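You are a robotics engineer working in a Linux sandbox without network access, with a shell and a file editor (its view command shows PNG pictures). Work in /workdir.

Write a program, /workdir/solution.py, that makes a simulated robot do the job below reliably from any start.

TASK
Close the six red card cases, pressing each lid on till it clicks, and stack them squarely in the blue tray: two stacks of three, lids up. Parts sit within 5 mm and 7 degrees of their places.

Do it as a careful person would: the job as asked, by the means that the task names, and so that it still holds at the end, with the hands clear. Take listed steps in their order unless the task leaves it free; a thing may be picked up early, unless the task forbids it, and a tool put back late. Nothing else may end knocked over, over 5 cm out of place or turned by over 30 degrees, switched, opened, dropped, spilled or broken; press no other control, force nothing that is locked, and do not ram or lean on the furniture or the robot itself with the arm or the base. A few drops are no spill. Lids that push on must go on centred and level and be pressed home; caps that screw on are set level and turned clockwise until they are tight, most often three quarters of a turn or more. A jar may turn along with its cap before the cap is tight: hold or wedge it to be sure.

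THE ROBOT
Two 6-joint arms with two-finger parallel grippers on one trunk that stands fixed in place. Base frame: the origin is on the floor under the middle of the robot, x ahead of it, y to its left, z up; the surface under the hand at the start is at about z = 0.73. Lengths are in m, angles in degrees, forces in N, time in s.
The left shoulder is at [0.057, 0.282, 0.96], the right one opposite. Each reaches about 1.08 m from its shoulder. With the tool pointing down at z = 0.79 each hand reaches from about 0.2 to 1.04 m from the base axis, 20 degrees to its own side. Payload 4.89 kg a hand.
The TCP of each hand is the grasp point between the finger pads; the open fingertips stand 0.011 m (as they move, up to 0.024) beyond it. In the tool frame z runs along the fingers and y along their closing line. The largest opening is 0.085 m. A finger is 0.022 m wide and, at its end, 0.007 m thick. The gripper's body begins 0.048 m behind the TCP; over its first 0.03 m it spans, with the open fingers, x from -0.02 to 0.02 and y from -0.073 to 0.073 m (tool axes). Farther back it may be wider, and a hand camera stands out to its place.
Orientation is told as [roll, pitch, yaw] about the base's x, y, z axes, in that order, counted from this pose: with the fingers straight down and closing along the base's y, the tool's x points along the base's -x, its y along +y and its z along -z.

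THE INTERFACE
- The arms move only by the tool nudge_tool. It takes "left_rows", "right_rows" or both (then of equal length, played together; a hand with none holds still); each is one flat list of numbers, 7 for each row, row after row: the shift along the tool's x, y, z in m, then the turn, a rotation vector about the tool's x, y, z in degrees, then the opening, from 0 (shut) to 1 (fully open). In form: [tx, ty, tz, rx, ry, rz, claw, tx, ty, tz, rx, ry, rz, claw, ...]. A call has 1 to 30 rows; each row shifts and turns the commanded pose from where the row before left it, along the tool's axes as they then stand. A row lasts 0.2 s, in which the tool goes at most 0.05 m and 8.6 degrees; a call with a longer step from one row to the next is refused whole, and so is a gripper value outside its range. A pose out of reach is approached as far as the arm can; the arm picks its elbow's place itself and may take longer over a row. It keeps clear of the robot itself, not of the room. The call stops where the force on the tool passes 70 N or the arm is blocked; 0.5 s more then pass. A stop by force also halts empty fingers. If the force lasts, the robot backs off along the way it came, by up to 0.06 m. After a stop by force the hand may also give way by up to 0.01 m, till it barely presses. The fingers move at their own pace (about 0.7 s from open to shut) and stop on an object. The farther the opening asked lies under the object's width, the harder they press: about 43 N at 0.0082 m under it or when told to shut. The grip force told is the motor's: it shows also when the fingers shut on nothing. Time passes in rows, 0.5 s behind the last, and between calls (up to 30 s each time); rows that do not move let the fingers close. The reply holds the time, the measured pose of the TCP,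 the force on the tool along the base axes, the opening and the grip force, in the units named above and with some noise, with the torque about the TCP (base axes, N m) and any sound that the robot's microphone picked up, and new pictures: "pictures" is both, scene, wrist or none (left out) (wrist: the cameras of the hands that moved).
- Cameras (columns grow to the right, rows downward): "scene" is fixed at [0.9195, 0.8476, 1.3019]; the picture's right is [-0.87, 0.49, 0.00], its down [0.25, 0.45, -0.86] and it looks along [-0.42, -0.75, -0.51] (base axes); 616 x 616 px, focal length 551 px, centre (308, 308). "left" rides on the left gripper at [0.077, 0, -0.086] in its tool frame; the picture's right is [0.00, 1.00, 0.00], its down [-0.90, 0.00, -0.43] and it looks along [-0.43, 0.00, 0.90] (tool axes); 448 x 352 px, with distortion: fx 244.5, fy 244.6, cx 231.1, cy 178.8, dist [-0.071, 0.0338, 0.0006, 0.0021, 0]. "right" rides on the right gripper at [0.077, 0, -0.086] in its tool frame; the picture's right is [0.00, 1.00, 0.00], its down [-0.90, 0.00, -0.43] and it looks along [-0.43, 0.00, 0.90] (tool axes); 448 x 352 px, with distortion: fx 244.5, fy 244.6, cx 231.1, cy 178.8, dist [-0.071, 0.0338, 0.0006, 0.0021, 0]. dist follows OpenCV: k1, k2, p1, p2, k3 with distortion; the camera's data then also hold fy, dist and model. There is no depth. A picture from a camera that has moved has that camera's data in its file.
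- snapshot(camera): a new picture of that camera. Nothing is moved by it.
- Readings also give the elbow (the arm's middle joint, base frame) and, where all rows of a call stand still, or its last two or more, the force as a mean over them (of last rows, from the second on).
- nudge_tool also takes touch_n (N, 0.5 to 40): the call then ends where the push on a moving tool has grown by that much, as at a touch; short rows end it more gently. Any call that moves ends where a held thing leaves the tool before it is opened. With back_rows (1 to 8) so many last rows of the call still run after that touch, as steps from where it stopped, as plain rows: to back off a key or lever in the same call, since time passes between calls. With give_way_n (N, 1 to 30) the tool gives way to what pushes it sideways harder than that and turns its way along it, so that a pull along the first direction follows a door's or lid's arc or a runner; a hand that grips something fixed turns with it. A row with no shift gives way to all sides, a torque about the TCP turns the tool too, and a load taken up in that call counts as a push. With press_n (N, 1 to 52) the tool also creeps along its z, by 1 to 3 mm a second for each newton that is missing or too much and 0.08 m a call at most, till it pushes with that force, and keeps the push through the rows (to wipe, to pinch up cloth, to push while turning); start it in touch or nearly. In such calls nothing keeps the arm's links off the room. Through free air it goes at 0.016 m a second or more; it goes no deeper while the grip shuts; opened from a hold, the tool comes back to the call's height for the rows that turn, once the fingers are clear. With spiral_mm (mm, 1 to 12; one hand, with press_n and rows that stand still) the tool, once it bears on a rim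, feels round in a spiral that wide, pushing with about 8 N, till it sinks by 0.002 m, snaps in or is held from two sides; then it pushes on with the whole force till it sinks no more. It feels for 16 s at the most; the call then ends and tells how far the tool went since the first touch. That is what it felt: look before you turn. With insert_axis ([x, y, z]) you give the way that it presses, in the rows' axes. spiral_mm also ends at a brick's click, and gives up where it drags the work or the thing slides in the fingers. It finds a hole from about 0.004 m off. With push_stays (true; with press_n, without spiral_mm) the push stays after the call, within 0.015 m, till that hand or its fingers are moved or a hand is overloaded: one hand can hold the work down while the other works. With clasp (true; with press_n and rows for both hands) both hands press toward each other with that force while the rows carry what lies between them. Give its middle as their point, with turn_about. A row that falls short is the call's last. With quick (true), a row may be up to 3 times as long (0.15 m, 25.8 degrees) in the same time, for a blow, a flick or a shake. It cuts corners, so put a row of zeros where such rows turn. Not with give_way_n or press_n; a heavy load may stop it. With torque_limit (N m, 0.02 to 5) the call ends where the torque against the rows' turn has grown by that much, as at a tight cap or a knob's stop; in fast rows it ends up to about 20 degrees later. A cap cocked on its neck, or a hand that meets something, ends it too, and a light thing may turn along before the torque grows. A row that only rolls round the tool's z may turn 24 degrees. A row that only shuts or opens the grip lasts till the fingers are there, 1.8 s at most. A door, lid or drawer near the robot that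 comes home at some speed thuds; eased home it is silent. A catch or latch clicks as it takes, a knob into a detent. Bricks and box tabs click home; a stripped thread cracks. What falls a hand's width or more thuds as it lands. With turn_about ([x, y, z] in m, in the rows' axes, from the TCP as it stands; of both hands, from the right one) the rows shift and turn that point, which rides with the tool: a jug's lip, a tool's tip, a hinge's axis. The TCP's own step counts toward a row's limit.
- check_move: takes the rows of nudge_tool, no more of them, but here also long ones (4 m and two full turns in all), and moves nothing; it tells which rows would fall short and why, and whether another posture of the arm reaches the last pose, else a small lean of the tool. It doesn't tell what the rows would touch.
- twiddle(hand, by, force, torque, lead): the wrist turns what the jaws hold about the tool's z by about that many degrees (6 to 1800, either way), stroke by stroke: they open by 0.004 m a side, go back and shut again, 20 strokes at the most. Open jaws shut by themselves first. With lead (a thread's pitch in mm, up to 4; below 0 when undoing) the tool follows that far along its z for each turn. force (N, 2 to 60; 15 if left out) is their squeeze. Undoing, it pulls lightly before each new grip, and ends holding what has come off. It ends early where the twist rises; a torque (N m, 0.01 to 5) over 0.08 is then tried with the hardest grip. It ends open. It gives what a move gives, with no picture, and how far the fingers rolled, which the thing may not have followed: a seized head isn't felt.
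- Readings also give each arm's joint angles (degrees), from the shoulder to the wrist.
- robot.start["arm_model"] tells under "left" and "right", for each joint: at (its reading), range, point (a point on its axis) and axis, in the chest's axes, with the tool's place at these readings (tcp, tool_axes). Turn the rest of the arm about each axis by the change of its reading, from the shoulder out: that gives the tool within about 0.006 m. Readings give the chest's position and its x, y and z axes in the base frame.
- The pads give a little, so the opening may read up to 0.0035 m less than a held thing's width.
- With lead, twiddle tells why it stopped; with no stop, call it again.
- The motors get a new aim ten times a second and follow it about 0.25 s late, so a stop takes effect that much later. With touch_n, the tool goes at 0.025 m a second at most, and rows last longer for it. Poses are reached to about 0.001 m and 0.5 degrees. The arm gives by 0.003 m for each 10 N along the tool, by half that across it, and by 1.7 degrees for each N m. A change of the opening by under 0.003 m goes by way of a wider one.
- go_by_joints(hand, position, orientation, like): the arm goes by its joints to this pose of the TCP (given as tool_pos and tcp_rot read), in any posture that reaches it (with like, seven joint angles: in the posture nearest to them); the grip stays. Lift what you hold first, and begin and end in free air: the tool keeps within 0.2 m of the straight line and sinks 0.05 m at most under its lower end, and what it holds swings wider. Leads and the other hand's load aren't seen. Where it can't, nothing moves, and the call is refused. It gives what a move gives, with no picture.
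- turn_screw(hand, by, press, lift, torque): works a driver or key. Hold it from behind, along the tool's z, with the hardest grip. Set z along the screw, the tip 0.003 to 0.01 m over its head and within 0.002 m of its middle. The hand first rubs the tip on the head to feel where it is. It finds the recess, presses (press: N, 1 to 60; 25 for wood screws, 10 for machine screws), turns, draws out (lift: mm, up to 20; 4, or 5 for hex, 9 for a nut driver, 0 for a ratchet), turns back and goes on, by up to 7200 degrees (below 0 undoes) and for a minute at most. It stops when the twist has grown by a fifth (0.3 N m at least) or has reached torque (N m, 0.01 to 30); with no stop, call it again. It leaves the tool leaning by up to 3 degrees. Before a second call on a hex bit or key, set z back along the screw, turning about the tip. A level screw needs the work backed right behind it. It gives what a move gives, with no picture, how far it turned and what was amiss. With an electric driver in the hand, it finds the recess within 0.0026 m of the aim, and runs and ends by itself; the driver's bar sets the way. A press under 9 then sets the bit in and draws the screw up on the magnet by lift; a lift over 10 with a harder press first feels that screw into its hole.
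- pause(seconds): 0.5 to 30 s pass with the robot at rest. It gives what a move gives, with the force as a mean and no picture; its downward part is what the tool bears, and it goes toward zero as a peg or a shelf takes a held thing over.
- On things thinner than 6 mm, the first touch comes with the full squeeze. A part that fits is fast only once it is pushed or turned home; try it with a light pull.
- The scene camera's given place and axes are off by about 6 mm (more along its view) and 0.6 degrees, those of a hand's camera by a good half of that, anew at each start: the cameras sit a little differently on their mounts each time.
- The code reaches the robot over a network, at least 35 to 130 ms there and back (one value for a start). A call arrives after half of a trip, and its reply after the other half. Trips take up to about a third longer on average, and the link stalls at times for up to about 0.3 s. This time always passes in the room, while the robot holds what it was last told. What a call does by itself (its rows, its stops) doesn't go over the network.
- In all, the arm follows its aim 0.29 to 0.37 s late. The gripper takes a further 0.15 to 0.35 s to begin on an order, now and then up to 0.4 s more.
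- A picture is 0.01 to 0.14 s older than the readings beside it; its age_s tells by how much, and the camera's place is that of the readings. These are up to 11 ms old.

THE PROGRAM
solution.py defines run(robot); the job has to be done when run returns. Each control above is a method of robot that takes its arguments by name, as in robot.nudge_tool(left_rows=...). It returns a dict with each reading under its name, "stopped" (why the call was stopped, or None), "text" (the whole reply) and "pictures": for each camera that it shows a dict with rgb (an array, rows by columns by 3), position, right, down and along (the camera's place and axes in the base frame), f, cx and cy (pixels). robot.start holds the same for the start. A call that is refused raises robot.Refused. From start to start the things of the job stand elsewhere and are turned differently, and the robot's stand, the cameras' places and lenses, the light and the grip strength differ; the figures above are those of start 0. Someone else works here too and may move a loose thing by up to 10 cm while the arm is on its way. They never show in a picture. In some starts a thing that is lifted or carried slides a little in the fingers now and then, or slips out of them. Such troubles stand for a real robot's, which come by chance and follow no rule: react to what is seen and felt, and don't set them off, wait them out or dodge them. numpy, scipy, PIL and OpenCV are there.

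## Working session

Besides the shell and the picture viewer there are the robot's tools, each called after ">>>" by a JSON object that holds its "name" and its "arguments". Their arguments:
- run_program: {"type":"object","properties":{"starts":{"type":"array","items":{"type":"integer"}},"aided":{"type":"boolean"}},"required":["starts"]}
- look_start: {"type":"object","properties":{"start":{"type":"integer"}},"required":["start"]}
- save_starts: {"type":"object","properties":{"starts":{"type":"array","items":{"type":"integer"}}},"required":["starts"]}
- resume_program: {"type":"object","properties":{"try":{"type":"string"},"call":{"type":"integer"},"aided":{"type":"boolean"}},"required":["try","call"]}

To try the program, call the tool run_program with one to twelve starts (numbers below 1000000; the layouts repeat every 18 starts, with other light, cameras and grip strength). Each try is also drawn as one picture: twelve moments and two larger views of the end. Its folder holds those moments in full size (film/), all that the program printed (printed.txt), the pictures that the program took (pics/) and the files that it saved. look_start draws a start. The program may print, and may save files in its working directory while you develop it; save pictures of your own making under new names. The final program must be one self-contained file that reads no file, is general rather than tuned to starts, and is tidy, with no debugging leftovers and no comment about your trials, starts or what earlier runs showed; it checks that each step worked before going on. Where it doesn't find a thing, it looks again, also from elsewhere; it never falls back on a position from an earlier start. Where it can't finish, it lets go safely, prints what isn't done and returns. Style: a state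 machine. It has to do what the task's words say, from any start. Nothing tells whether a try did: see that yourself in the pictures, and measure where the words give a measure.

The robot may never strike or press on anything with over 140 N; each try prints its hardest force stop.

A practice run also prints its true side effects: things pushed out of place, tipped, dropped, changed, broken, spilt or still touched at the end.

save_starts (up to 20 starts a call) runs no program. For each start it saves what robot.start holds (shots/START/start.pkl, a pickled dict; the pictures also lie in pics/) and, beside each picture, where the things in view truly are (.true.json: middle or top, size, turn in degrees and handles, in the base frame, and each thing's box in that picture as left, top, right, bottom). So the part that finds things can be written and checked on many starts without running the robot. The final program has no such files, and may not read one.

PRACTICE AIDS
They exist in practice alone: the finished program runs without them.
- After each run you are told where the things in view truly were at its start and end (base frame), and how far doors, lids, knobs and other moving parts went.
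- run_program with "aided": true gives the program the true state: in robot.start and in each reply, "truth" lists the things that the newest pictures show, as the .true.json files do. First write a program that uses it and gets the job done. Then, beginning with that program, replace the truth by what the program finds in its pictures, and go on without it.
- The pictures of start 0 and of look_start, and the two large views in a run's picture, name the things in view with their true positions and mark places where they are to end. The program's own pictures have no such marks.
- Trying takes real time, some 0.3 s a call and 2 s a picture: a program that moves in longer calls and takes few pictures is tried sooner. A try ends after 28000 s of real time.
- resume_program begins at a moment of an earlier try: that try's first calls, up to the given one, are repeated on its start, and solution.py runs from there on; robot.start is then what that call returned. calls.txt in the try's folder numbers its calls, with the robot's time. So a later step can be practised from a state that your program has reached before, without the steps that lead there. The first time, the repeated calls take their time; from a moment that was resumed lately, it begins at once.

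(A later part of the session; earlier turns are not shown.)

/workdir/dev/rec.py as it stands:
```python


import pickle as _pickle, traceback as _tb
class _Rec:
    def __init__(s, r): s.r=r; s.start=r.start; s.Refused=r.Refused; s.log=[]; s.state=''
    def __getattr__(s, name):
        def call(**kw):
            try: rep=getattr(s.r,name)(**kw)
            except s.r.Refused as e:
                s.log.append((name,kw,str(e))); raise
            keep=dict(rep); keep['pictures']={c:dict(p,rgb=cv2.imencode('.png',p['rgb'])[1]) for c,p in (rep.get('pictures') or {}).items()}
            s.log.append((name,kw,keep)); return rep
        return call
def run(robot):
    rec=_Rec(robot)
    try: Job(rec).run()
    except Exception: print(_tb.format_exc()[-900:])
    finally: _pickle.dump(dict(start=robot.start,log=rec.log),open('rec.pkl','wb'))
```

```bash
cd /workdir; cat src/g_job.py
```

```text
# ----------------------------------------------------------------------------- the job

MAX_STEPS, MAX_TROUBLES = 260, 5
GOOD_MATCH = 0.55
TOUCH = 3.0                         # N
# Looks of the left and right hand: (along the board, across it, distance, heading).
SURVEY_LOOKS = (((0.31, 0.0, 0.37, 0), (0.12, -0.08, 0.37, 0)),
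                ((0.12, -0.08, 0.37, 0), (0.31, 0.0, 0.37, 0)),
                ((0.13, -0.02, 0.27, 80), (0.36, -0.02, 0.27, 80)),
                ((0.36, -0.02, 0.27, -80), (0.13, -0.02, 0.27, -80)))


class Trouble(Exception):
    """Something is not as it was expected to be."""


@dataclass
class Load:
    """A part in a hand.  The grasp's pose follows what the hand's camera sees."""
    part: Thing
    grasp: Grasp

    @property
    def camera_end(self):
        """The end of the part that the hand's camera is over: 1 or -1."""
        return math.copysign(1, self.grasp.pose[0, 0])


class Job:
    """The state machine: each state is a method that does one step and returns the next state."""

    def __init__(self, link):
        self.link = link
        self.robot = Robot(link)
        self.world = self.planner = self.errand = None
        self.loads = {}
        self.calibrated = self.surveyed = False
        self.troubles = 0

    def run(self):
        state = State.FIND_TRAY
        for _ in range(MAX_STEPS):
            if state is State.FINISH or self.troubles > MAX_TROUBLES:
                break
            try:
                state = getattr(self, state.name.lower())()
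            except (Trouble, self.link.Refused) as trouble:
                print(f"{state.name}: {trouble}")
                self.troubles += 1
                state = State.RECOVER
        self.finish()

    # ------------------------------------------------------------------------ moving

    def play(self, paths, **options):
        """Plays paths that should run freely.  Returns whether they ended at a touch."""
        if any(path is None for path in paths.values()):
            raise Trouble("out of reach")
        finished = self.robot.play(paths, **options)
        for arm, load in list(self.loads.items()):
            if arm.opening < load.grasp.width - 0.012 or self.robot.lost(arm):
                del self.loads[arm]
                raise Trouble(f"the {load.part.kind.name} slipped out of the {arm.name} hand")
            load.part.pose = arm.pose @ inverse(load.grasp.pose)
        if not finished and not self.robot.touched():
            raise Trouble(self.robot.reply["stopped"])
        return not finished

    def go(self, arm, *stops, **options):
        return self.play({arm: arm.route(*stops)}, **options)

    def feel(self, arm, goal, touch=TOUCH):
        """Moves slowly toward the goal.  Returns whether the hand met something on the way."""
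        return self.play({arm: arm.route(goal, step=0.005)}, touch_n=touch)

    def grip(self, arm, opening):
        arm.claw = opening / MAX_OPENING
        self.play({arm: [arm.aim]}, rest=0)

    def way(self, arm, goal):
        """The lowest path to the goal on which the hand and its load clear everything."""
        points = gripper_points(MAX_OPENING)
        if arm in self.loads:
            load = self.loads[arm]
            body = lattice(np.linspace(-HALF[0], HALF[0], 6), np.linspace(-HALF[1], HALF[1], 4), (0, HEIGHT))
            points = np.vstack([load.grasp.points, apply(inverse(load.grasp.pose), body)])
        for level in min(arm.aim[2, 3], goal[2, 3]) + np.arange(0, 0.25, 0.015):
            first, last = (raised(pose, max(0.0, level - pose[2, 3])) for pose in (arm.aim, goal))
            middle = arm.line(first, last)
            if middle and not self.world.blocked(np.array([apply(pose, points) for pose in middle]), 0.011).any():
                rise = arm.line(arm.aim, first) + [first] if first[2, 3] > arm.aim[2, 3] else []
                return rise + middle + ([last] + arm.line(last, goal) if last[2, 3] > goal[2, 3] else [])
        return None

    def travel(self, arm, goal):
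        self.play({arm: self.way(arm, goal)})

    def park(self, *arms):
        paths = {}
        for arm in arms:
            rest = flat_pose(0.45, 0.42 * arm.side, 1.0, 0) @ DOWN
            if np.linalg.norm(arm.aim[:3, 3] - rest[:3, 3]) > 0.02:
                paths[arm] = arm.route(rest) if self.world is None else self.way(arm, rest)
        if paths:
            self.play(paths, rest=0)

    def approach(self, arm, goal, heights):
        """Comes down over the goal in short steps, each correcting where the last one landed."""
        for height in heights:
            if self.feel(arm, raised(goal, height)):
                return False
            arm.aim = arm.pose
        return True

    # ----------------------------------------------------------------------- looking

    def look(self, arm):
        return Picture(self.link.snapshot(camera=arm.name)["pictures"][arm.name], arm)

    def look_with_both(self, poses):
        poses = {arm: pose for arm, pose in zip(self.robot.arms, poses) if pose is not None}
        if poses:
            self.play({arm: arm.route(pose) if self.world is None else self.way(arm, pose)
                       for arm, pose in poses.items()}, rest=2)
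        return [self.look(arm) for arm in poses]

    def look_in_hand(self, arm, picture):
        """Updates where the load sits in the hand.  Its end has to show against something not red."""
        load = self.loads[arm]
        picture = picture.without(self.world.parts + self.world.stacked)
        seen = Thing(load.part.kind, load.part.pose)
        leeway = np.array([0.01, 0.001, 0.004, 0.002, 0.06, 0.003])
        found, = fit([seen], [picture], [leeway], (0.016, 0.006, 0.003, 0.002))
        slide = difference(seen.pose, load.part.pose)
        if found < 0.4:
            raise Trouble(f"the {seen.kind.name} is not where the hand took it")
        if np.all(np.abs(slide[[0, 2, 4]]) < [0.0015, 0.0025, 0.04]):
            seen.pose = load.part.pose
            fit([seen], [picture], [np.array([1e-5, 0.001, 1e-5, 1e-5, 1e-5, 1e-5])], (0.003, 0.002))
        load.part.pose = seen.pose
        load.grasp = Grasp(inverse(seen.pose) @ arm.pose, load.grasp.opening, load.grasp.width, 0)

    def count_stack(self, pocket, pictures):
        """The cases that sit squarely in a pocket, judged by the height of the top one."""
        best, stack = GOOD_MATCH, []
        for level in range(STACK_HEIGHT):
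            top = Thing(STACKED, self.world.place(pocket, level))
            found, = fit([top], pictures, [spread(0.004, 0.0005, 0.1, 3)], (0.008, 0.004, 0.003))
            if found > best:
                best, stack = found, [Thing(STACKED, self.world.place(pocket, below)) for below in range(level)] + [top]
        return stack

    def check_top(self, pocket):
        """Takes a stack's top case for a loose one again if it is not on its place."""
        stack = self.world.stacks[pocket]
        if stack:
            place = self.world.place(pocket, len(stack) - 1)
            if apart(stack[-1].pose, place) > 0.0035 or abs(wrap(yaw_of(stack[-1].pose) - yaw_of(place), 180)) > 3.5:
                self.world.parts.append(Thing(CASE, stack.pop().pose))

    def find_parts(self, pictures):
        """The loose parts in the pictures.  The first time, this also calibrates the cameras."""
        tray = self.world.tray
        parts = find_rectangles(pictures, LID, self.world.board[:2, 3], 1.2, 2 * CASES)
        arms = () if self.calibrated else self.robot.arms
        for reaches in ((0.012, 0.006, 0.003), (0.004, 0.003)):
            firm = [thing is tray or self.world.overhang(thing.corners()).max() < 0.02 for thing in [tray] + parts]
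            fit([tray] + parts, pictures, [spread(0.01, 0.0002, 0.1, 6) if on_board else spread(0.01, 0.006, 4, 6)
                                           for on_board in firm], reaches, arms)
            for part in parts:
                part.kind = classify(part, pictures)
        tray.pose = flat_pose(*tray.pose[:2, 3], BOARD_Z, yaw_of(tray.pose))
        parts = [part for part in parts if lay(part, pictures, 0.008) > 0.3]
        for part in parts:
            part.kind = classify(part, pictures)
        return parts

    # ------------------------------------------------------------------------ states

    def find_tray(self):
        for x, y in ((0.76, 0.0), (0.6, 0.0), (0.9, 0.0), (0.7, 0.2), (0.7, -0.2)):
            pictures = self.look_with_both([view_pose(arm, (x, y + 0.2 * arm.side, BOARD_Z), 0.48, 0)
                                            for arm in self.robot.arms])
            for tray in find_rectangles(pictures, TRAY, (x, y), 1.0, 3):
                found, = fit([tray], pictures, [spread(0.02, 0.0002, 0.1, 6)], (0.015, 0.008, 0.005))
                if found > 0.4:
                    self.world = World(tray)
                    self.planner = Planner(self.robot, self.world)
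                    return State.SURVEY
        print("The tray is nowhere to be seen.")
        return State.FINISH

    def survey(self):
        world, pictures = self.world, []
        aside = 0.03 * np.array([math.sin(2.4 * self.troubles), math.cos(2.4 * self.troubles) - 1])
        for looks in SURVEY_LOOKS:
            pictures += self.look_with_both([
                view_pose(arm, apply(world.board, [aside[0] - arm.side * along, aside[1] / 2 + across, 0.01]),
                          distance, yaw_of(world.board) + 90 + heading)
                for arm, (along, across, distance, heading) in zip(self.robot.arms, looks)])
        world.stacks = tuple(self.count_stack(pocket, pictures) for pocket in (0, 1))
        stacked, closed = world.stacked, world.of(CASE)
        world.parts = self.find_parts([picture.without(stacked) for picture in pictures])
        self.mark_cases(closed, CASES - len(stacked) - len(world.of(BASE)))
        done = len(stacked) + len(world.of(CASE))
        for pocket in (0, 1):
            self.check_top(pocket)
        if not len(world.of(BASE)) == len(world.of(LID, UPTURNED)) == CASES - done:
            raise Trouble("the parts that show do not add up to six cases")
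        self.calibrated = self.surveyed = True
        return State.PLAN

    def mark_cases(self, closed, count):
        """A closed case looks like a lid: the cases are the lids nearest to where cases were."""
        lids = self.world.of(LID)
        if lids and count >= len(self.world.of(LID, UPTURNED)):
            closed = lids
        if lids and closed:
            distances = np.array([[apart(case.pose, lid.pose) for lid in lids] for case in closed])
            for _, index in zip(range(count), linear_sum_assignment(np.sqrt(distances))[1]):
                lids[index].kind = CASE

    def plan(self):
        if not self.world.parts:
            return State.FINISH if self.surveyed else State.SURVEY
        self.errand = self.planner.next_errand()
        if self.errand is None:
            raise Trouble("no part that is left can be taken")
        return State.PICK

    def pick(self):
        arm, part, grasp = self.errand.arm, self.errand.part, self.errand.grasp
        self.surveyed = False
        self.park(self.robot.other(arm))
        arm.claw = 1.0
        self.travel(arm, raised(part.pose @ grasp.pose, HOVER))
        seen = Thing(part.kind, part.pose)
        if lay(seen, [self.look(arm)], 0.012) < GOOD_MATCH:
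            raise Trouble(f"the {part.kind.name} is not where it was")
        part.pose = seen.pose
        tool = part.pose @ grasp.pose
        arm.claw = grasp.opening / MAX_OPENING
        self.go(arm, raised(tool, 0.03), rest=1 if grasp.opening == MAX_OPENING else 4)
        if self.feel(arm, tool) and arm.pose[2, 3] > tool[2, 3] + 0.003:
            raise Trouble("a finger came down on something")
        self.take(arm, part, grasp)
        self.world.parts.remove(part)
        self.go(arm, raised(arm.aim, HOVER), rest=0)
        return self.errand.then

    def take(self, arm, part, grasp):
        """Shuts the fingers, which bring the part's middle between them."""
        self.grip(arm, 0.0)
        if abs(arm.opening - grasp.width) > 0.004:
            raise Trouble(f"the fingers did not close on the {part.kind.name}")
        sunk = difference(arm.pose, part.pose @ grasp.pose)
        held = grasp.pose @ shift(sunk[0], 0, sunk[2]) @ spin([0, sunk[4], 0])
        self.loads[arm] = Load(part, Grasp(held, grasp.opening, grasp.width, 0))

    def release(self, arm):
        load = self.loads.pop(arm)
        self.grip(arm, load.grasp.opening)
        return load.part

    def hand_over(self):
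        giver, taker = self.errand.arm, self.robot.other(self.errand.arm)
        meeting = self.planner.meeting(giver, self.loads[giver].grasp)
        if meeting is None:
            raise Trouble("the hands cannot meet")
        _, giving, grasp = meeting
        self.travel(giver, giving)
        lid = Thing(LID, self.loads[giver].part.pose @ TURN_OVER)
        taker.claw = 1.0
        self.travel(taker, lid.pose @ grasp.pose @ shift(z=-0.09))
        self.go(taker, lid.pose @ grasp.pose @ shift(z=-HOVER), rest=2)
        leeway = np.array([0.01, 0.002, 0.005, 0.01, 0.08, 0.01])
        if fit([lid], [self.look(taker)], [leeway], (0.016, 0.008, 0.004, 0.002))[0] < 0.4:
            raise Trouble("the lid is not where the other hand should hold it")
        tool = lid.pose @ grasp.pose
        self.go(taker, tool @ shift(z=-0.025))
        if self.feel(taker, tool):
            raise Trouble("a finger met the lid")
        self.take(taker, lid, grasp)
        self.release(giver)
        self.go(giver, giver.aim @ shift(z=-0.08), rest=0)
        self.park(giver)
        if any(self.planner.seats(taker, self.loads[taker].grasp, taker.aim)):
            return State.CLOSE
        self.errand.goal = None
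        return State.MOVE

    def close(self):
        (arm, load), = self.loads.items()
        seat = cheapest(self.planner.seats(arm, load.grasp, arm.aim))
        if seat is None:
            raise Trouble("no base is within reach")
        _, base, end = seat
        for _ in range(3):
            self.sight(arm, base, end)
            target = base.pose @ flat_pose(0, 0, LID_ON, end)
            for _ in range(3):
                tool = target @ inverse(load.part.pose) @ arm.pose
                self.go(arm, raised(tool, 0.032))
                if self.approach(arm, tool, (0.0255, 0.022)):
                    self.feel(arm, raised(tool, -0.003))
                if arm.pose[2, 3] < tool[2, 3] + 0.005:
                    return self.press(arm, base, tool)
                target = target @ self.way_off_rim(arm, target)
                self.go(arm, raised(arm.aim, raised(tool, 0.032)[2, 3] - arm.aim[2, 3]), rest=0)
        raise Trouble("the lid does not go on")

    def sight(self, arm, base, end):
        """Looks past the held lid at both ends of the base, and at the lid itself."""
        load, pictures = self.loads[arm], []
        for back in (0.128, 0.028):
            tool = base.pose @ flat_pose(0, 0, HOVER, end) @ shift(-load.camera_end * back) @ load.grasp.pose
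            if arm.joints(tool) is not None:
                self.play({arm: self.way(arm, tool)}, rest=2)
                picture = self.look(arm)
                if back > 0.1:
                    self.look_in_hand(arm, picture)
                pictures.append(picture.without([load.part]))
        seen = Thing(BASE, base.pose)
        if fit([seen], pictures, [spread(0.004, 0.0001, 0.02, 2)], (0.008, 0.004, 0.002))[0] < GOOD_MATCH:
            raise Trouble("the base is not where it was")
        base.pose = seen.pose

    def way_off_rim(self, arm, target):
        """Leans on the rim to feel where the lid rests on it; the lid has to go that way."""
        self.go(arm, raised(arm.aim, -0.0015), rest=0)
        self.play({arm: [arm.aim]}, rest=3)
        lever = np.array([-arm.torque[1], arm.torque[0], 0]) / max(arm.force[2], 1.0)
        contact = apply(inverse(target), arm.pose[:3, 3] + lever)[:2] / HALF
        landed = apply(inverse(target), self.loads[arm].part.pose[:3, 3])[:2]
        return shift(*(landed + 0.0009 * contact / max(0.5, np.linalg.norm(contact))))

    def press(self, arm, base, tool):
        """Presses the lid home, with the hand that holds it or else with shut fingertips."""
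        clicked, start = self.robot.heard("snap"), arm.aim
        for depth in (0.0055, 0.0075):
            if not clicked:
                self.play({arm: arm.route(raised(start, -depth), step=0.0015) + [raised(start, -depth)] * 2})
                clicked = self.robot.heard("snap")
        self.go(arm, raised(arm.aim, arm.pose[2, 3] - arm.aim[2, 3]), rest=0)
        self.release(arm)
        base.kind = CASE
        self.go(arm, raised(tool, HOVER), rest=0)
        if not clicked:
            self.press_on_top(arm, base)
        return State.PLAN

    def press_on_top(self, arm, case):
        self.grip(arm, 0.0)
        for along in (0, -0.035, 0.035):
            tool = (shift(*apply(case.pose, [along, 0, CASE_HEIGHT + tip_depth(0)]))
                    @ turn("z", yaw_of(arm.aim) + 180) @ DOWN)
            self.go(arm, raised(tool, 0.012))
            self.feel(arm, raised(tool, -0.014), touch=25)
            clicked = self.robot.heard("snap")
            self.go(arm, raised(tool, 0.02), rest=0)
            if clicked:
                return
        print("A lid did not click.")

    def set_down(self, arm, pose):
        """Lowers the load till it touches.  Lets go and returns it if that is at this pose."""
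        load = self.loads[arm]
        self.travel(arm, raised(pose @ load.grasp.pose, 0.04))
        tool = pose @ load.grasp.pose
        touched = not self.approach(arm, tool, (0.018,)) or self.feel(arm, raised(tool, -0.006))
        if not touched or arm.pose[2, 3] > tool[2, 3] + 0.005:
            self.go(arm, raised(tool, 0.04), rest=0)
            return None
        part = self.release(arm)
        part.pose = pose
        self.go(arm, raised(arm.aim, HOVER), rest=0)
        return part

    def put_on_board(self, arm, goal=None):
        """Sets the load down at the goal, or on the nearest free spot that takes it."""
        spots = self.world.free_spots()
        for _ in range(4):
            if goal is None:
                nearest = sorted(spots, key=lambda spot: apart(spot, arm.aim))
                landings = self.planner.landings(arm, self.loads[arm].grasp, arm.aim, nearest)
                landing = cheapest(itertools.islice(landings, 30))
                if landing is None:
                    break
                goal = landing[1]
            if part := self.set_down(arm, goal):
                self.world.parts.append(part)
                return
            spots, goal = [spot for spot in spots if apart(spot, goal) > 0.1], None
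        raise Trouble("there is no free spot to set the part down")

    def move(self):
        arm, = self.loads
        self.put_on_board(arm, self.errand.goal)
        return State.PLAN

    def stack(self):
        (arm, load), = self.loads.items()
        choice = cheapest(self.planner.pockets(arm, load.grasp, arm.aim))
        if choice is None:
            raise Trouble("no pocket is within reach")
        _, pocket, end = choice
        stack = self.world.stacks[pocket]
        place = self.world.place(pocket, len(stack)) @ turn("z", end)
        beyond = raised(place @ shift(0.025 * load.camera_end) @ load.grasp.pose, 0.04)
        if arm.joints(beyond) is not None:
            self.travel(arm, beyond)
            self.look_in_hand(arm, self.look(arm))
        case = self.set_down(arm, place)
        if case is None:
            raise Trouble("the case does not come to rest at its place")
        case.kind = STACKED
        stack.append(case)
        view = view_pose(arm, apply(place, [0, 0, CASE_HEIGHT]), 0.2, yaw_of(arm.aim) + 180)
        if view is not None:
            self.travel(arm, view)
        if fit([case], [self.look(arm)], [spread(0.004, 0.0005, 0.1, 3)], (0.008, 0.004, 0.002))[0] < GOOD_MATCH:
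            raise Trouble("the case is not on its stack")
        self.check_top(pocket)
        return State.PLAN

    def recover(self):
        """Frees and empties the hands, so that everything can be looked at afresh."""
        if self.errand is not None:
            self.planner.failures.append(self.errand)
            self.errand = None
        self.empty_hands()
        return State.FIND_TRAY if self.world is None else State.SURVEY

    def empty_hands(self):
        for arm in self.robot.arms:
            if arm not in self.loads:
                if arm.claw < 1:
                    self.grip(arm, min(MAX_OPENING, arm.opening + 0.016))
                if arm.aim[2, 3] < 0.95:
                    self.go(arm, arm.aim @ shift(z=-0.05), rest=0)
                arm.claw = 1.0
        for arm in list(self.loads):
            self.park(self.robot.other(arm))
            self.put_on_board(arm)

    def finish(self):
        try:
            if self.loads:
                self.empty_hands()
            self.park(*self.robot.arms)
        except (Trouble, self.link.Refused) as trouble:
            print(f"FINISH: {trouble}")
        if self.world is None:
            print("Not done: no case is closed or stacked.")
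        elif self.surveyed and not self.world.parts:
            print("Done: six closed cases stand in the tray, in two stacks of three.")
        else:
            stacked = len(self.world.stacked)
            print(f"Not done: {CASES - stacked} cases are not stacked, "
                  f"and {len(self.world.of(BASE))} of them are not closed.")


def run(robot):
    Job(robot).run()
```

```bash
cd /workdir; cat dev/rp.py; cat dev/build.sh; cat dev/lib.py; cat dev/fake.py; ls dev runs
```

```text
# replay a recorded try with the code that ran it; usage: rp.py RUN [from to]
import sys,pickle,re,inspect
def setup(run):
    code=open(f'/workdir/runs/{run}/solution.py').read().split('\nimport pickle as _pickle')[0]
    G={'__name__':'sol'}; import types; m=types.ModuleType('sol'); sys.modules['sol']=m; G=m.__dict__
    exec(compile(code,'sol','exec'),G); return G
class End(BaseException): pass
class Replay:
    class Refused(Exception): pass
    def __init__(s,run,hook=None):
        D=pickle.load(open(f'/workdir/runs/{run}/rec.pkl','rb')); s.start=D['start']; s.log=D['log']; s.i=0; s.hook=hook
    def get(s,i):
        import cv2
        rep=dict(s.log[i][2]); rep['pictures']={c:dict(p,rgb=cv2.imdecode(p['rgb'],1)) for c,p in rep['pictures'].items()}; return rep
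    def __getattr__(s,name):
        def call(**kw):
            if s.i>=len(s.log): raise End
            n,k,rep=s.log[s.i]; assert n==name,(s.i,n,name)
            if isinstance(rep,str): s.i+=1; raise s.Refused(rep)
            rep=s.get(s.i); s.i+=1
            if s.hook: s.hook(s.i-1,name,kw,rep)
            return rep
        return call
def where():
    return '/'.join(f.function for f in inspect.stack(0)[::-1] if f.filename=='sol' and f.function not in('run','play','go','<listcomp>'))
if __name__=='__main__':
    import numpy as np
    np.set_printoptions(precision=1,suppress=True,linewidth=200,floatmode='fixed')
    G=setup(sys.argv[1]); lo,hi=(int(sys.argv[2]),int(sys.argv[3])) if len(sys.argv)>2 else (0,0)
    def hook(i,name,kw,rep):
        if not lo<=i<=hi: return
        if name=='snapshot': print(i,where(),'pic',kw['camera']); return
        for a in job.robot.arms:
            if a.name+'_rows' in kw:
                p=np.array(rep[a.name+'_tool_pos'])*1000
                print(i,where(),a.name[0],len(kw[a.name+'_rows'])//7,'t',rep['time'],p,'err',p-a.aim[:3,3]*1000,'F',np.array(rep[a.name+'_force']),'T',[round(x,2) for x in rep[a.name+'_wrist_torque']],rep[a.name+'_opening'],re.sub('stopped in row|the commanded.*| hand|the force on the tool','',rep['stopped'] or '')[:60],*[l for l in rep['text'].split('\n') if l.startswith('heard')])
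    link=Replay(sys.argv[1],hook); job=G['Job'](link)
    G['print']=lambda *a: print('   >>',link.i-1,*a)
    try: job.run()
    except End: pass
cd /workdir; cat src/*.py > solution.py; if [ "$1" = rec ]; then cat dev/rec.py >> solution.py; fi; python3 -m py_compile solution.py; rm -rf __pycache__; wc -l solution.py
import glob,pickle,sys
src=''.join(open(f).read() for f in sorted(glob.glob('/workdir/src/*.py')))
exec(compile(src,'all','exec'))
RUNS=[18,19,20,21,22,23,24,26]
def load(r,pre='007'):
    D=pickle.load(open(f'/workdir/runs/{pre}_start{r}/log.pkl','rb'))
    arms={n:Arm(n,D['start']) for n in('left','right')}
    pics=[Picture(l['pic'],arms[l['hand']]) for l in D['log']]
    truth={}
    for l in D['log']:
        for t in l['truth']: truth[(t['name'],tuple(np.round(t['centre'],2)))]=t
    return D,arms,pics,list(truth.values())
def true_kind(t):
    if 'tray' in t['name']: return TRAY
    if 'base' in t['name']: return BASE
    if 'lid' in t['name']: return UPTURNED if t['tilt']>90 else LID
def nearest(truth,th):
    c=apply(th.pose,[0,0,th.kind.height/2])
    t=min([t for t in truth if true_kind(t)],key=lambda t:np.linalg.norm(c-t['centre']))
    return t,(c-t['centre'])*1000,wrap(yaw_of(th.pose)-t['yaw'],180)
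def draw(pic,things,reach=0.003,z=2):
    im=cv2.resize(np.uint8(np.clip(255*(np.clip(pic.rgb,0,255)/255)**0.6,0,255)),None,fx=z,fy=z,interpolation=cv2.INTER_CUBIC)
    for th in things:
        pts,_=pic.outline(th)
        for q in pic.project(apply(th.pose,pts)):
            if abs(q).max()<2000: cv2.circle(im,tuple(np.int32(np.round(((q+.5)*z-.5)*16))),10,(255,255,0),-1,cv2.LINE_AA,4)
        e=pic.edges(th,reach)
        if len(e.points):
            m=e.misfit()[0]; px=pic.project(apply(th.pose,e.points))-m[:,None]*e.normals
            for q in px: cv2.circle(im,tuple(np.int32(np.round(((q+.5)*z-.5)*16))),12,(0,255,255),-1,cv2.LINE_AA,4)
    return im
def save(ims,n=2):
    while len(ims)%n: ims.append(ims[0]*0)
    cv2.imwrite('/workdir/w.png',np.vstack([np.hstack(ims[i:i+n]) for i in range(0,len(ims),n)])[...,::-1])
exec(open('/workdir/dev/lib.py').read())
import json,time
np.set_printoptions(precision=3,suppress=True,linewidth=160)
def layout(s):
    T={}
    for c in('scene','left','right'):
        for t in json.load(open(f'/workdir/shots/{s}/pics/000_{c}.true.json'))['things']: T[(t['name'],tuple(t['centre']))]=t
    import os
    if os.path.exists('/workdir/dev/layouts.pkl'):
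        L=pickle.load(open('/workdir/dev/layouts.pkl','rb'))
        if s in L: return L[s]
    return list(T.values())
class Fake:
    class Refused(Exception): pass
    def __init__(s,n,seed=0,trouble=0.0,move=None):
        s.start=pickle.load(open(f'/workdir/shots/{n%18}/start.pkl','rb')); s.rng=np.random.default_rng(seed); s.trouble=trouble
        T=layout(n%18); s.t=0; s.calls=0; s.pics=0; s.notes=[]
        b=[t for t in T if 'board' in t['name']][0]
        M=np.eye(4) if move is None else shift(*move[:2])@shift(*b['centre'][:2])@turn('z',move[2])@shift(*-np.array(b['centre'][:2]))
        s.w=World(Thing(TRAY,M@flat_pose(*b['centre'][:2],BOARD_Z,b['yaw'])@shift(y=.04)))
        for t in T:
            if 'case' in t['name']:
                k=true_kind(t); tilt=abs(wrap(t['tilt'],180)); P=M@flat_pose(*t['centre'],t['yaw'])
                if tilt:
                    loc=apply(inverse(s.w.board),P[:3,3])[:2]; ax=np.argmax(np.abs(loc)-BOARD_HALF); d=s.w.board[:3,ax]*np.sign(loc[ax])
                    R=spin(np.radians(tilt)*np.cross([0,0,1],d)); P[:3,:3]=R[:3,:3]@P[:3,:3]
                s.w.parts.append(Thing(k,P@shift(z=-.011)))
        s.arms={h:Arm(h,s.start) for h in('left','right')}
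        for a in s.arms.values():
            a.held=None; a.true_mount=shift(*s.rng.normal(0,.003,3))@spin(s.rng.normal(0,.005,3)); a.f=np.zeros(3); a.tq=np.zeros(3)
    def note(s,m): s.notes.append(m)
    def support(s,part):
        top=BOARD_Z if s.w.overhang(part.pose[:3,3])<0 else TABLE_Z; rim=None
        pts=apply(part.pose,lattice(np.linspace(-.062,.062,9),np.linspace(-.0395,.0395,7),[0]))
        loc=apply(inverse(s.w.tray.pose),pts)
        if ((abs(loc[:,0])<.106)&(abs(loc[:,1])<.0705)).any():
            top=BOARD_Z+(.004 if ((abs(abs(loc[:,0])-.058)<.043)&(abs(loc[:,1])<.0655)).all() else .014)
        for o in s.w.parts:
            if o is part or any(a.held and a.held[0] is o for a in s.arms.values()) or o.pose[2,3]>part.pose[2,3]+.001: continue
            loc=apply(inverse(o.pose),pts)
            if (np.abs(loc[:,:2])<HALF).all(1).any():
                z=o.pose[2,3]+o.kind.height
                if part.kind is LID and o.kind is BASE:
                    if (np.abs(loc[:,:2])<np.array([.062,.0395])+.0009).all(): z=o.pose[2,3]+.004; rim=o
                if z>top: top=z
        return top,rim
    def nudge_tool(s,touch_n=None,**rows):
        s.calls+=1; stopped=None; heard=''
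        R={h[:-5]:np.array(v).reshape(-1,7) for h,v in rows.items()}
        assert len({len(v) for v in R.values()})==1
        for v in R.values():
            assert len(v)<=30 and np.linalg.norm(v[:,:3],axis=1).max()<=.05 and np.linalg.norm(v[:,3:6],axis=1).max()<=8.6 and 0<=v[:,6].min()<=v[:,6].max()<=1,v
        for i in range(len(v)):
            s.t+=.2
            for h,v in R.items():
                a=s.arms[h]; r=v[i]; sub=10 if touch_n else 2
                for k in range(sub):
                    if k==0: P0=a.aim
                    a.aim=P0@shift(*r[:3]*(k+1)/sub)@spin(np.radians(r[3:6])*(k+1)/sub); a.pose=a.aim; a.f=np.zeros(3); a.tq=np.zeros(3); pen=0
                    if a.held:
                        part,rel=a.held; part.pose=a.pose@rel
                        if part.kind in(LID,UPTURNED) and part.pose[2,2]<-0.0:
                            part.kind=LID if part.kind is UPTURNED else UPTURNED
                            for o in s.arms.values():
                                if o.held and o.held[0] is part: o.held=(part,o.held[1]@TURN_OVER)
                            part.pose=part.pose@TURN_OVER
                        top,base=s.support(part); pen=top-part.pose[2,3]
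                        if pen>0.0002 and tilt_of(part.pose)<20:
                            a.pose=raised(a.aim,pen); part.pose=raised(part.pose,pen); a.f[2]=pen/.0003
                            for o in s.w.of(BASE):
                                if apart(o.pose,part.pose)<.01: c=o.pose[:3,3]-part.pose[:3,3]; c[2]=0; c=c/(np.linalg.norm(c)+1e-9)*.05; a.tq=np.cross(c,a.f)
                            if base is not None and pen>.0025:
                                heard='heard: snap'; s.w.parts.remove(base); part.kind=CASE; part.pose=raised(part.pose,base.pose[2,3]-part.pose[2,3]); a.held=(part,inverse(a.pose)@part.pose)
                            if pen>.008: s.note(f'RAM {pen:.3f}')
                    keep=s.w.parts; s.w.parts=[p for p in keep if not any(o.held and o.held[0] is p for o in s.arms.values())]; hit=s.w.blocked(apply(a.pose,gripper_points(max(a.opening,.002))),-.0003,s.pinched(a)).any(); s.w.parts=keep
                    if hit and not touch_n: s.note(f'COLLISION {h} {a.pose[:3,3]}')
                    if touch_n and (hit or a.f[2]>touch_n): stopped='the force on the tool changed by as much as was asked'; a.aim=a.pose; break
                lo,hi=a.low.copy(),a.high.copy(); a.low=lo-[4,4,8,4,8,4]; a.high=hi+[4,4,4,4,8,4]
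                if a.joints(a.pose) is None: s.note(f'SHORT {h} {a.pose[:3,3]}')
                a.low,a.high=lo,hi
                s.fingers(a,r[6]*.085)
                if a.held and np.linalg.norm(r[:3])>.02 and s.rng.random()<s.trouble*.02:
                    part,rel=a.held
                    if s.rng.random()<.5: a.held=(part,rel@shift(s.rng.normal(0,.005))); s.note('slide')
                    else: a.held=None; a.opening=0; s.settle(part); s.note('slip'); stopped=f'({h} hand): it left the tool'
            if len(R)==2 or True:
                L,Rr=s.arms.values()
                d=np.linalg.norm(apply(L.pose,gripper_points(.085))[:,None]-apply(Rr.pose,gripper_points(.085))[None],axis=2).min() if np.linalg.norm(L.pose[:3,3]-Rr.pose[:3,3])<.35 else 1
                if d<.006: s.note(f'HANDS {d:.3f}')
            if stopped: break
        if s.rng.random()<s.trouble*.01:
            loose=[p for p in s.w.parts if p.lies_flat]
            if loose:
                p=loose[s.rng.integers(len(loose))]; sp=[q for q in s.w.free_spots(p) if .02<apart(q,p.pose)<.1]
                if sp and not any(np.linalg.norm(a.pose[:3,3]-p.pose[:3,3])<.15 for a in s.arms.values()): p.pose=sp[s.rng.integers(len(sp))]; s.note('moved')
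        s.t+=.75
        rep=dict(stopped=stopped,text=heard,time=round(s.t,1))
        for h,a in s.arms.items():
            rep[h+'_tool_pos']=a.pose[:3,3]; rep[h+'_tcp_rot']=Rotation.from_matrix((a.pose@DOWN)[:3,:3]).as_euler('xyz',degrees=True)
            rep[h+'_force']=a.f; rep[h+'_wrist_torque']=a.tq; rep[h+'_opening']=a.opening
        return rep
    def pinched(s,a):
        for p in s.w.parts:
            loc=apply(inverse(p.pose),a.pose[:3,3])
            if a.opening<.03 and p.kind in(BASE,UPTURNED) and (np.abs(loc[:2])<HALF+.02).all() and loc[2]<.07: return p
    def settle(s,part):
        part.pose=flat_pose(*part.pose[:3,3],yaw_of(part.pose)); top,_=s.support(part)
        if part.pose[2,3]-top>.004: s.note(f'DROP {part.pose[2,3]-top:.3f}')
        part.pose[2,3]=top
    def fingers(s,a,want):
        if a.held:
            if want>a.opening:
                part=a.held[0]; a.held=None; a.opening=want
                if not any(o.held and o.held[0] is part for o in s.arms.values()): s.settle(part)
            return
        if want<a.opening-.001 and want<.001:
            tip=apply(a.pose,[0,0,.01])
            for p in s.w.parts:
                loc=apply(inverse(p.pose),tip); rel=inverse(a.pose)@p.pose
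                if not -.005<loc[2]<p.kind.height+.002: continue
                if a.opening>.08 and abs(loc[0])<.06 and abs(loc[1])<.003 and abs(rel[1,1])>.99:
                    if abs(rel[1,3])>.002 or abs(rel[1,0])>.03: s.note(f'OFF {rel[1,3]:.4f} {rel[1,0]:.3f}')
                    rel=spin(np.cross(rel[:3,1],[0,np.sign(rel[1,1]),0]))@rel; rel[1,3]=0; a.held=(p,rel); a.opening=.0798; return
                if a.opening<.03 and p.kind in(BASE,UPTURNED) and abs(np.max(np.abs(loc[:2])-HALF)+.003)<.006: a.held=(p,rel); a.opening=.001; return
        a.opening=want
    def snapshot(s,camera):
        s.pics+=1; a=s.arms[camera]; C=np.eye(4); al=np.array([-.43,0,.9]); al/=np.linalg.norm(al)
        C[:3,:3]=np.column_stack([[0,1,0],np.cross(al,[0,1,0]),al]); C[:3,3]=.077,0,-.086; G=a.pose@C; W=inverse(G@a.true_mount); eye=(G@a.true_mount)[:3,3]
        Z=2; im=np.full((352*Z,448*Z,3),(100,130,110),np.uint8)
        def pr(P):
            Q=apply(W,P)
            if (Q[:,2]<.01).all(): return None
            if (Q[:,2]<.01).any():
                Q=np.array([q for q in Q if q[2]>=.01]+[p+(q-p)*(.01-p[2])/(q[2]-p[2]) for p in Q for q in Q if p[2]<.01<q[2]])
            return cv2.convexHull(np.float32((Q[:,:2]/Q[:,2:]*244.5+[231.1,178.8])*Z-.5))
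        def fill(h,c,clip=None):
            if h is None: return
            if clip is not None:
                ar,h=cv2.intersectConvexConvex(h,clip)
                if h is None: return
            cv2.fillConvexPoly(im,np.int32(np.round(h*16)),c,cv2.LINE_8,4)
        def rect(th,ins,z): x,y=th.kind.half-ins-.0001; return apply(th.pose,lattice((-x,x),(-y,y),[z]))
        fill(pr(rect(Thing(BOARD,s.w.board),0,0)),(140,140,140)); fill(pr(s.w.tray.corners()),(90,130,200))
        for th in sorted(s.w.parts,key=lambda t:(round(t.pose[2,3],2),-np.linalg.norm(t.pose[:3,3]-eye))):
            if apply(inverse(th.pose),eye)[2]<0 and th.kind in(LID,UPTURNED): th=Thing(LID if th.kind is UPTURNED else UPTURNED,th.pose@TURN_OVER)
            fill(pr(np.vstack([rect(th,*p) for p in th.kind.profile])),(70,8,8))
            if th.kind in(LID,CASE): fill(pr(rect(th,*th.kind.profile[-1])),(190,45,45))
            else:
                rim=pr(rect(th,.004,HEIGHT))
                if rim is None: continue
                fill(pr(rect(th,.004,.002)),(180,40,40),rim)
                if th.kind is BASE: fill(pr(apply(th.pose,lattice((DIVIDER-.0005,DIVIDER+.0005),(-.036,.036),(.002,.022)))),(50,5,5),rim)
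        im=cv2.resize(im,(448,352),interpolation=cv2.INTER_AREA)
        return dict(pictures={camera:dict(rgb=im,position=G[:3,3],right=G[:3,0],down=G[:3,1],along=G[:3,2],f=244.5,cx=231.1,cy=178.8)})
    def result(s):
        ok=0
        for pk in(0,1):
            for l in range(3):
                P=s.w.place(pk,l); ok+=any(p.kind is CASE and np.linalg.norm(p.pose[:3,3]-P[:3,3])<.003 for p in s.w.parts)
        return ok
def trial(n,verbose=False,**kw):
    global MAX_TROUBLES
    MAX_TROUBLES=5 if not kw.get('trouble') else 30
    f=Fake(n,**kw)
    if len(f.w.parts)!=12: print(n,'incomplete layout',len(f.w.parts)); return
    seq=[]; t0=time.time(); job=Job(f)
    orig=job.pick
    def pick():
        e=job.errand; g=e.grasp
        seq.append(f"{e.then.name[0]}{e.arm.name[0]}{e.part.kind.name[0] if e.then is State.MOVE else ''}{int(round(tilt_of(g.pose))) or ''}{'w' if g.width<.01 else ''}")
        if verbose: print(seq[-1],e.part.pose[:3,3],round(e.cost,1),None if e.goal is None else e.goal[:3,3])
        return orig()
    job.pick=pick; job.run()
    print(n,'OK' if f.result()==6 else 'FAIL',f'{f.t:.0f}s calls {f.calls} pics {f.pics} cpu {time.time()-t0:.0f}',' '.join(seq),f.notes[:6],flush=True)
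    return f,job
if __name__=='__main__':
    for n in sys.argv[1:]: trial(int(n),len(sys.argv)==2)
dev:
base0.py
base1.py
build.sh
chk.py
collect.py
e1.py
e2.py
e3.py
e4.py
fake.py
grip_geo.py
kin.py
lib.py
mont.py
mont2.py
mont3.py
rec.py
rp.py
seg.py
v1.py
v10.py
v2.py
v3.py
v4.py
v5.py
v6.py
v7.py
v8.py
v9.py

runs:
002_start4
003_start13
004_start13
005_start13
006_start13
007_start18
007_start19
007_start20
007_start21
007_start22
007_start23
007_start24
007_start26
008_start36
008_start37
008_start40
008_start49
```

```bash
cd /workdir; for r in 36 37 40 49; do echo == $r; cat runs/008_start$r/printed.txt; ls runs/008_start$r; done; cat dev/rec*.py 2>/dev/null | head -60
```

```text
== 36
SURVEY: the parts that show do not add up to six cases
SURVEY: the parts that show do not add up to six cases
SURVEY: the parts that show do not add up to six cases
PICK: a finger came down on something
PICK: a finger came down on something
SURVEY: the parts that show do not add up to six cases
Not done: 6 cases are not stacked, and 5 of them are not closed.
calls.txt
film
film.png
pics
printed.txt
rec.pkl
solution.py
== 37
CLOSE: the base is not where it was
PICK: a finger came down on something
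PICK: a finger came down on something
PICK: a finger came down on something
CLOSE: the lid does not go on
CLOSE: the base is not where it was
Not done: 6 cases are not stacked, and 4 of them are not closed.
calls.txt
film
film.png
pics
printed.txt
rec.pkl
solution.py
== 40
PICK: a finger came down on something
PICK: the upturned lid is not where it was
HAND_OVER: stopped in row 15 (right hand): the arm was blocked (forearm on something outside); the commanded pose is now the measured one
RECOVER: out of reach
RECOVER: out of reach
RECOVER: out of reach
FINISH: out of reach
Not done: 6 cases are not stacked, and 6 of them are not closed.
calls.txt
film
film.png
pics
printed.txt
rec.pkl
solution.py
== 49
PICK: a finger came down on something
CLOSE: the base is not where it was
SURVEY: the parts that show do not add up to six cases
PICK: a finger came down on something
CLOSE: the base is not where it was
PICK: a finger came down on something
Not done: 6 cases are not stacked, and 6 of them are not closed.
calls.txt
film
film.png
pics
printed.txt
rec.pkl
solution.py


import pickle as _pickle, traceback as _tb
class _Rec:
    def __init__(s, r): s.r=r; s.start=r.start; s.Refused=r.Refused; s.log=[]; s.state=''
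    def __getattr__(s, name):
        def call(**kw):
            try: rep=getattr(s.r,name)(**kw)
            except s.r.Refused as e:
                s.log.append((name,kw,str(e))); raise
            keep=dict(rep); keep['pictures']={c:dict(p,rgb=cv2.imencode('.png',p['rgb'])[1]) for c,p in (rep.get('pictures') or {}).items()}
            s.log.append((name,kw,keep)); return rep
        return call
def run(robot):
    rec=_Rec(robot)
    try: Job(rec).run()
    except Exception: print(_tb.format_exc()[-900:])
    finally: _pickle.dump(dict(start=robot.start,log=rec.log),open('rec.pkl','wb'))
```

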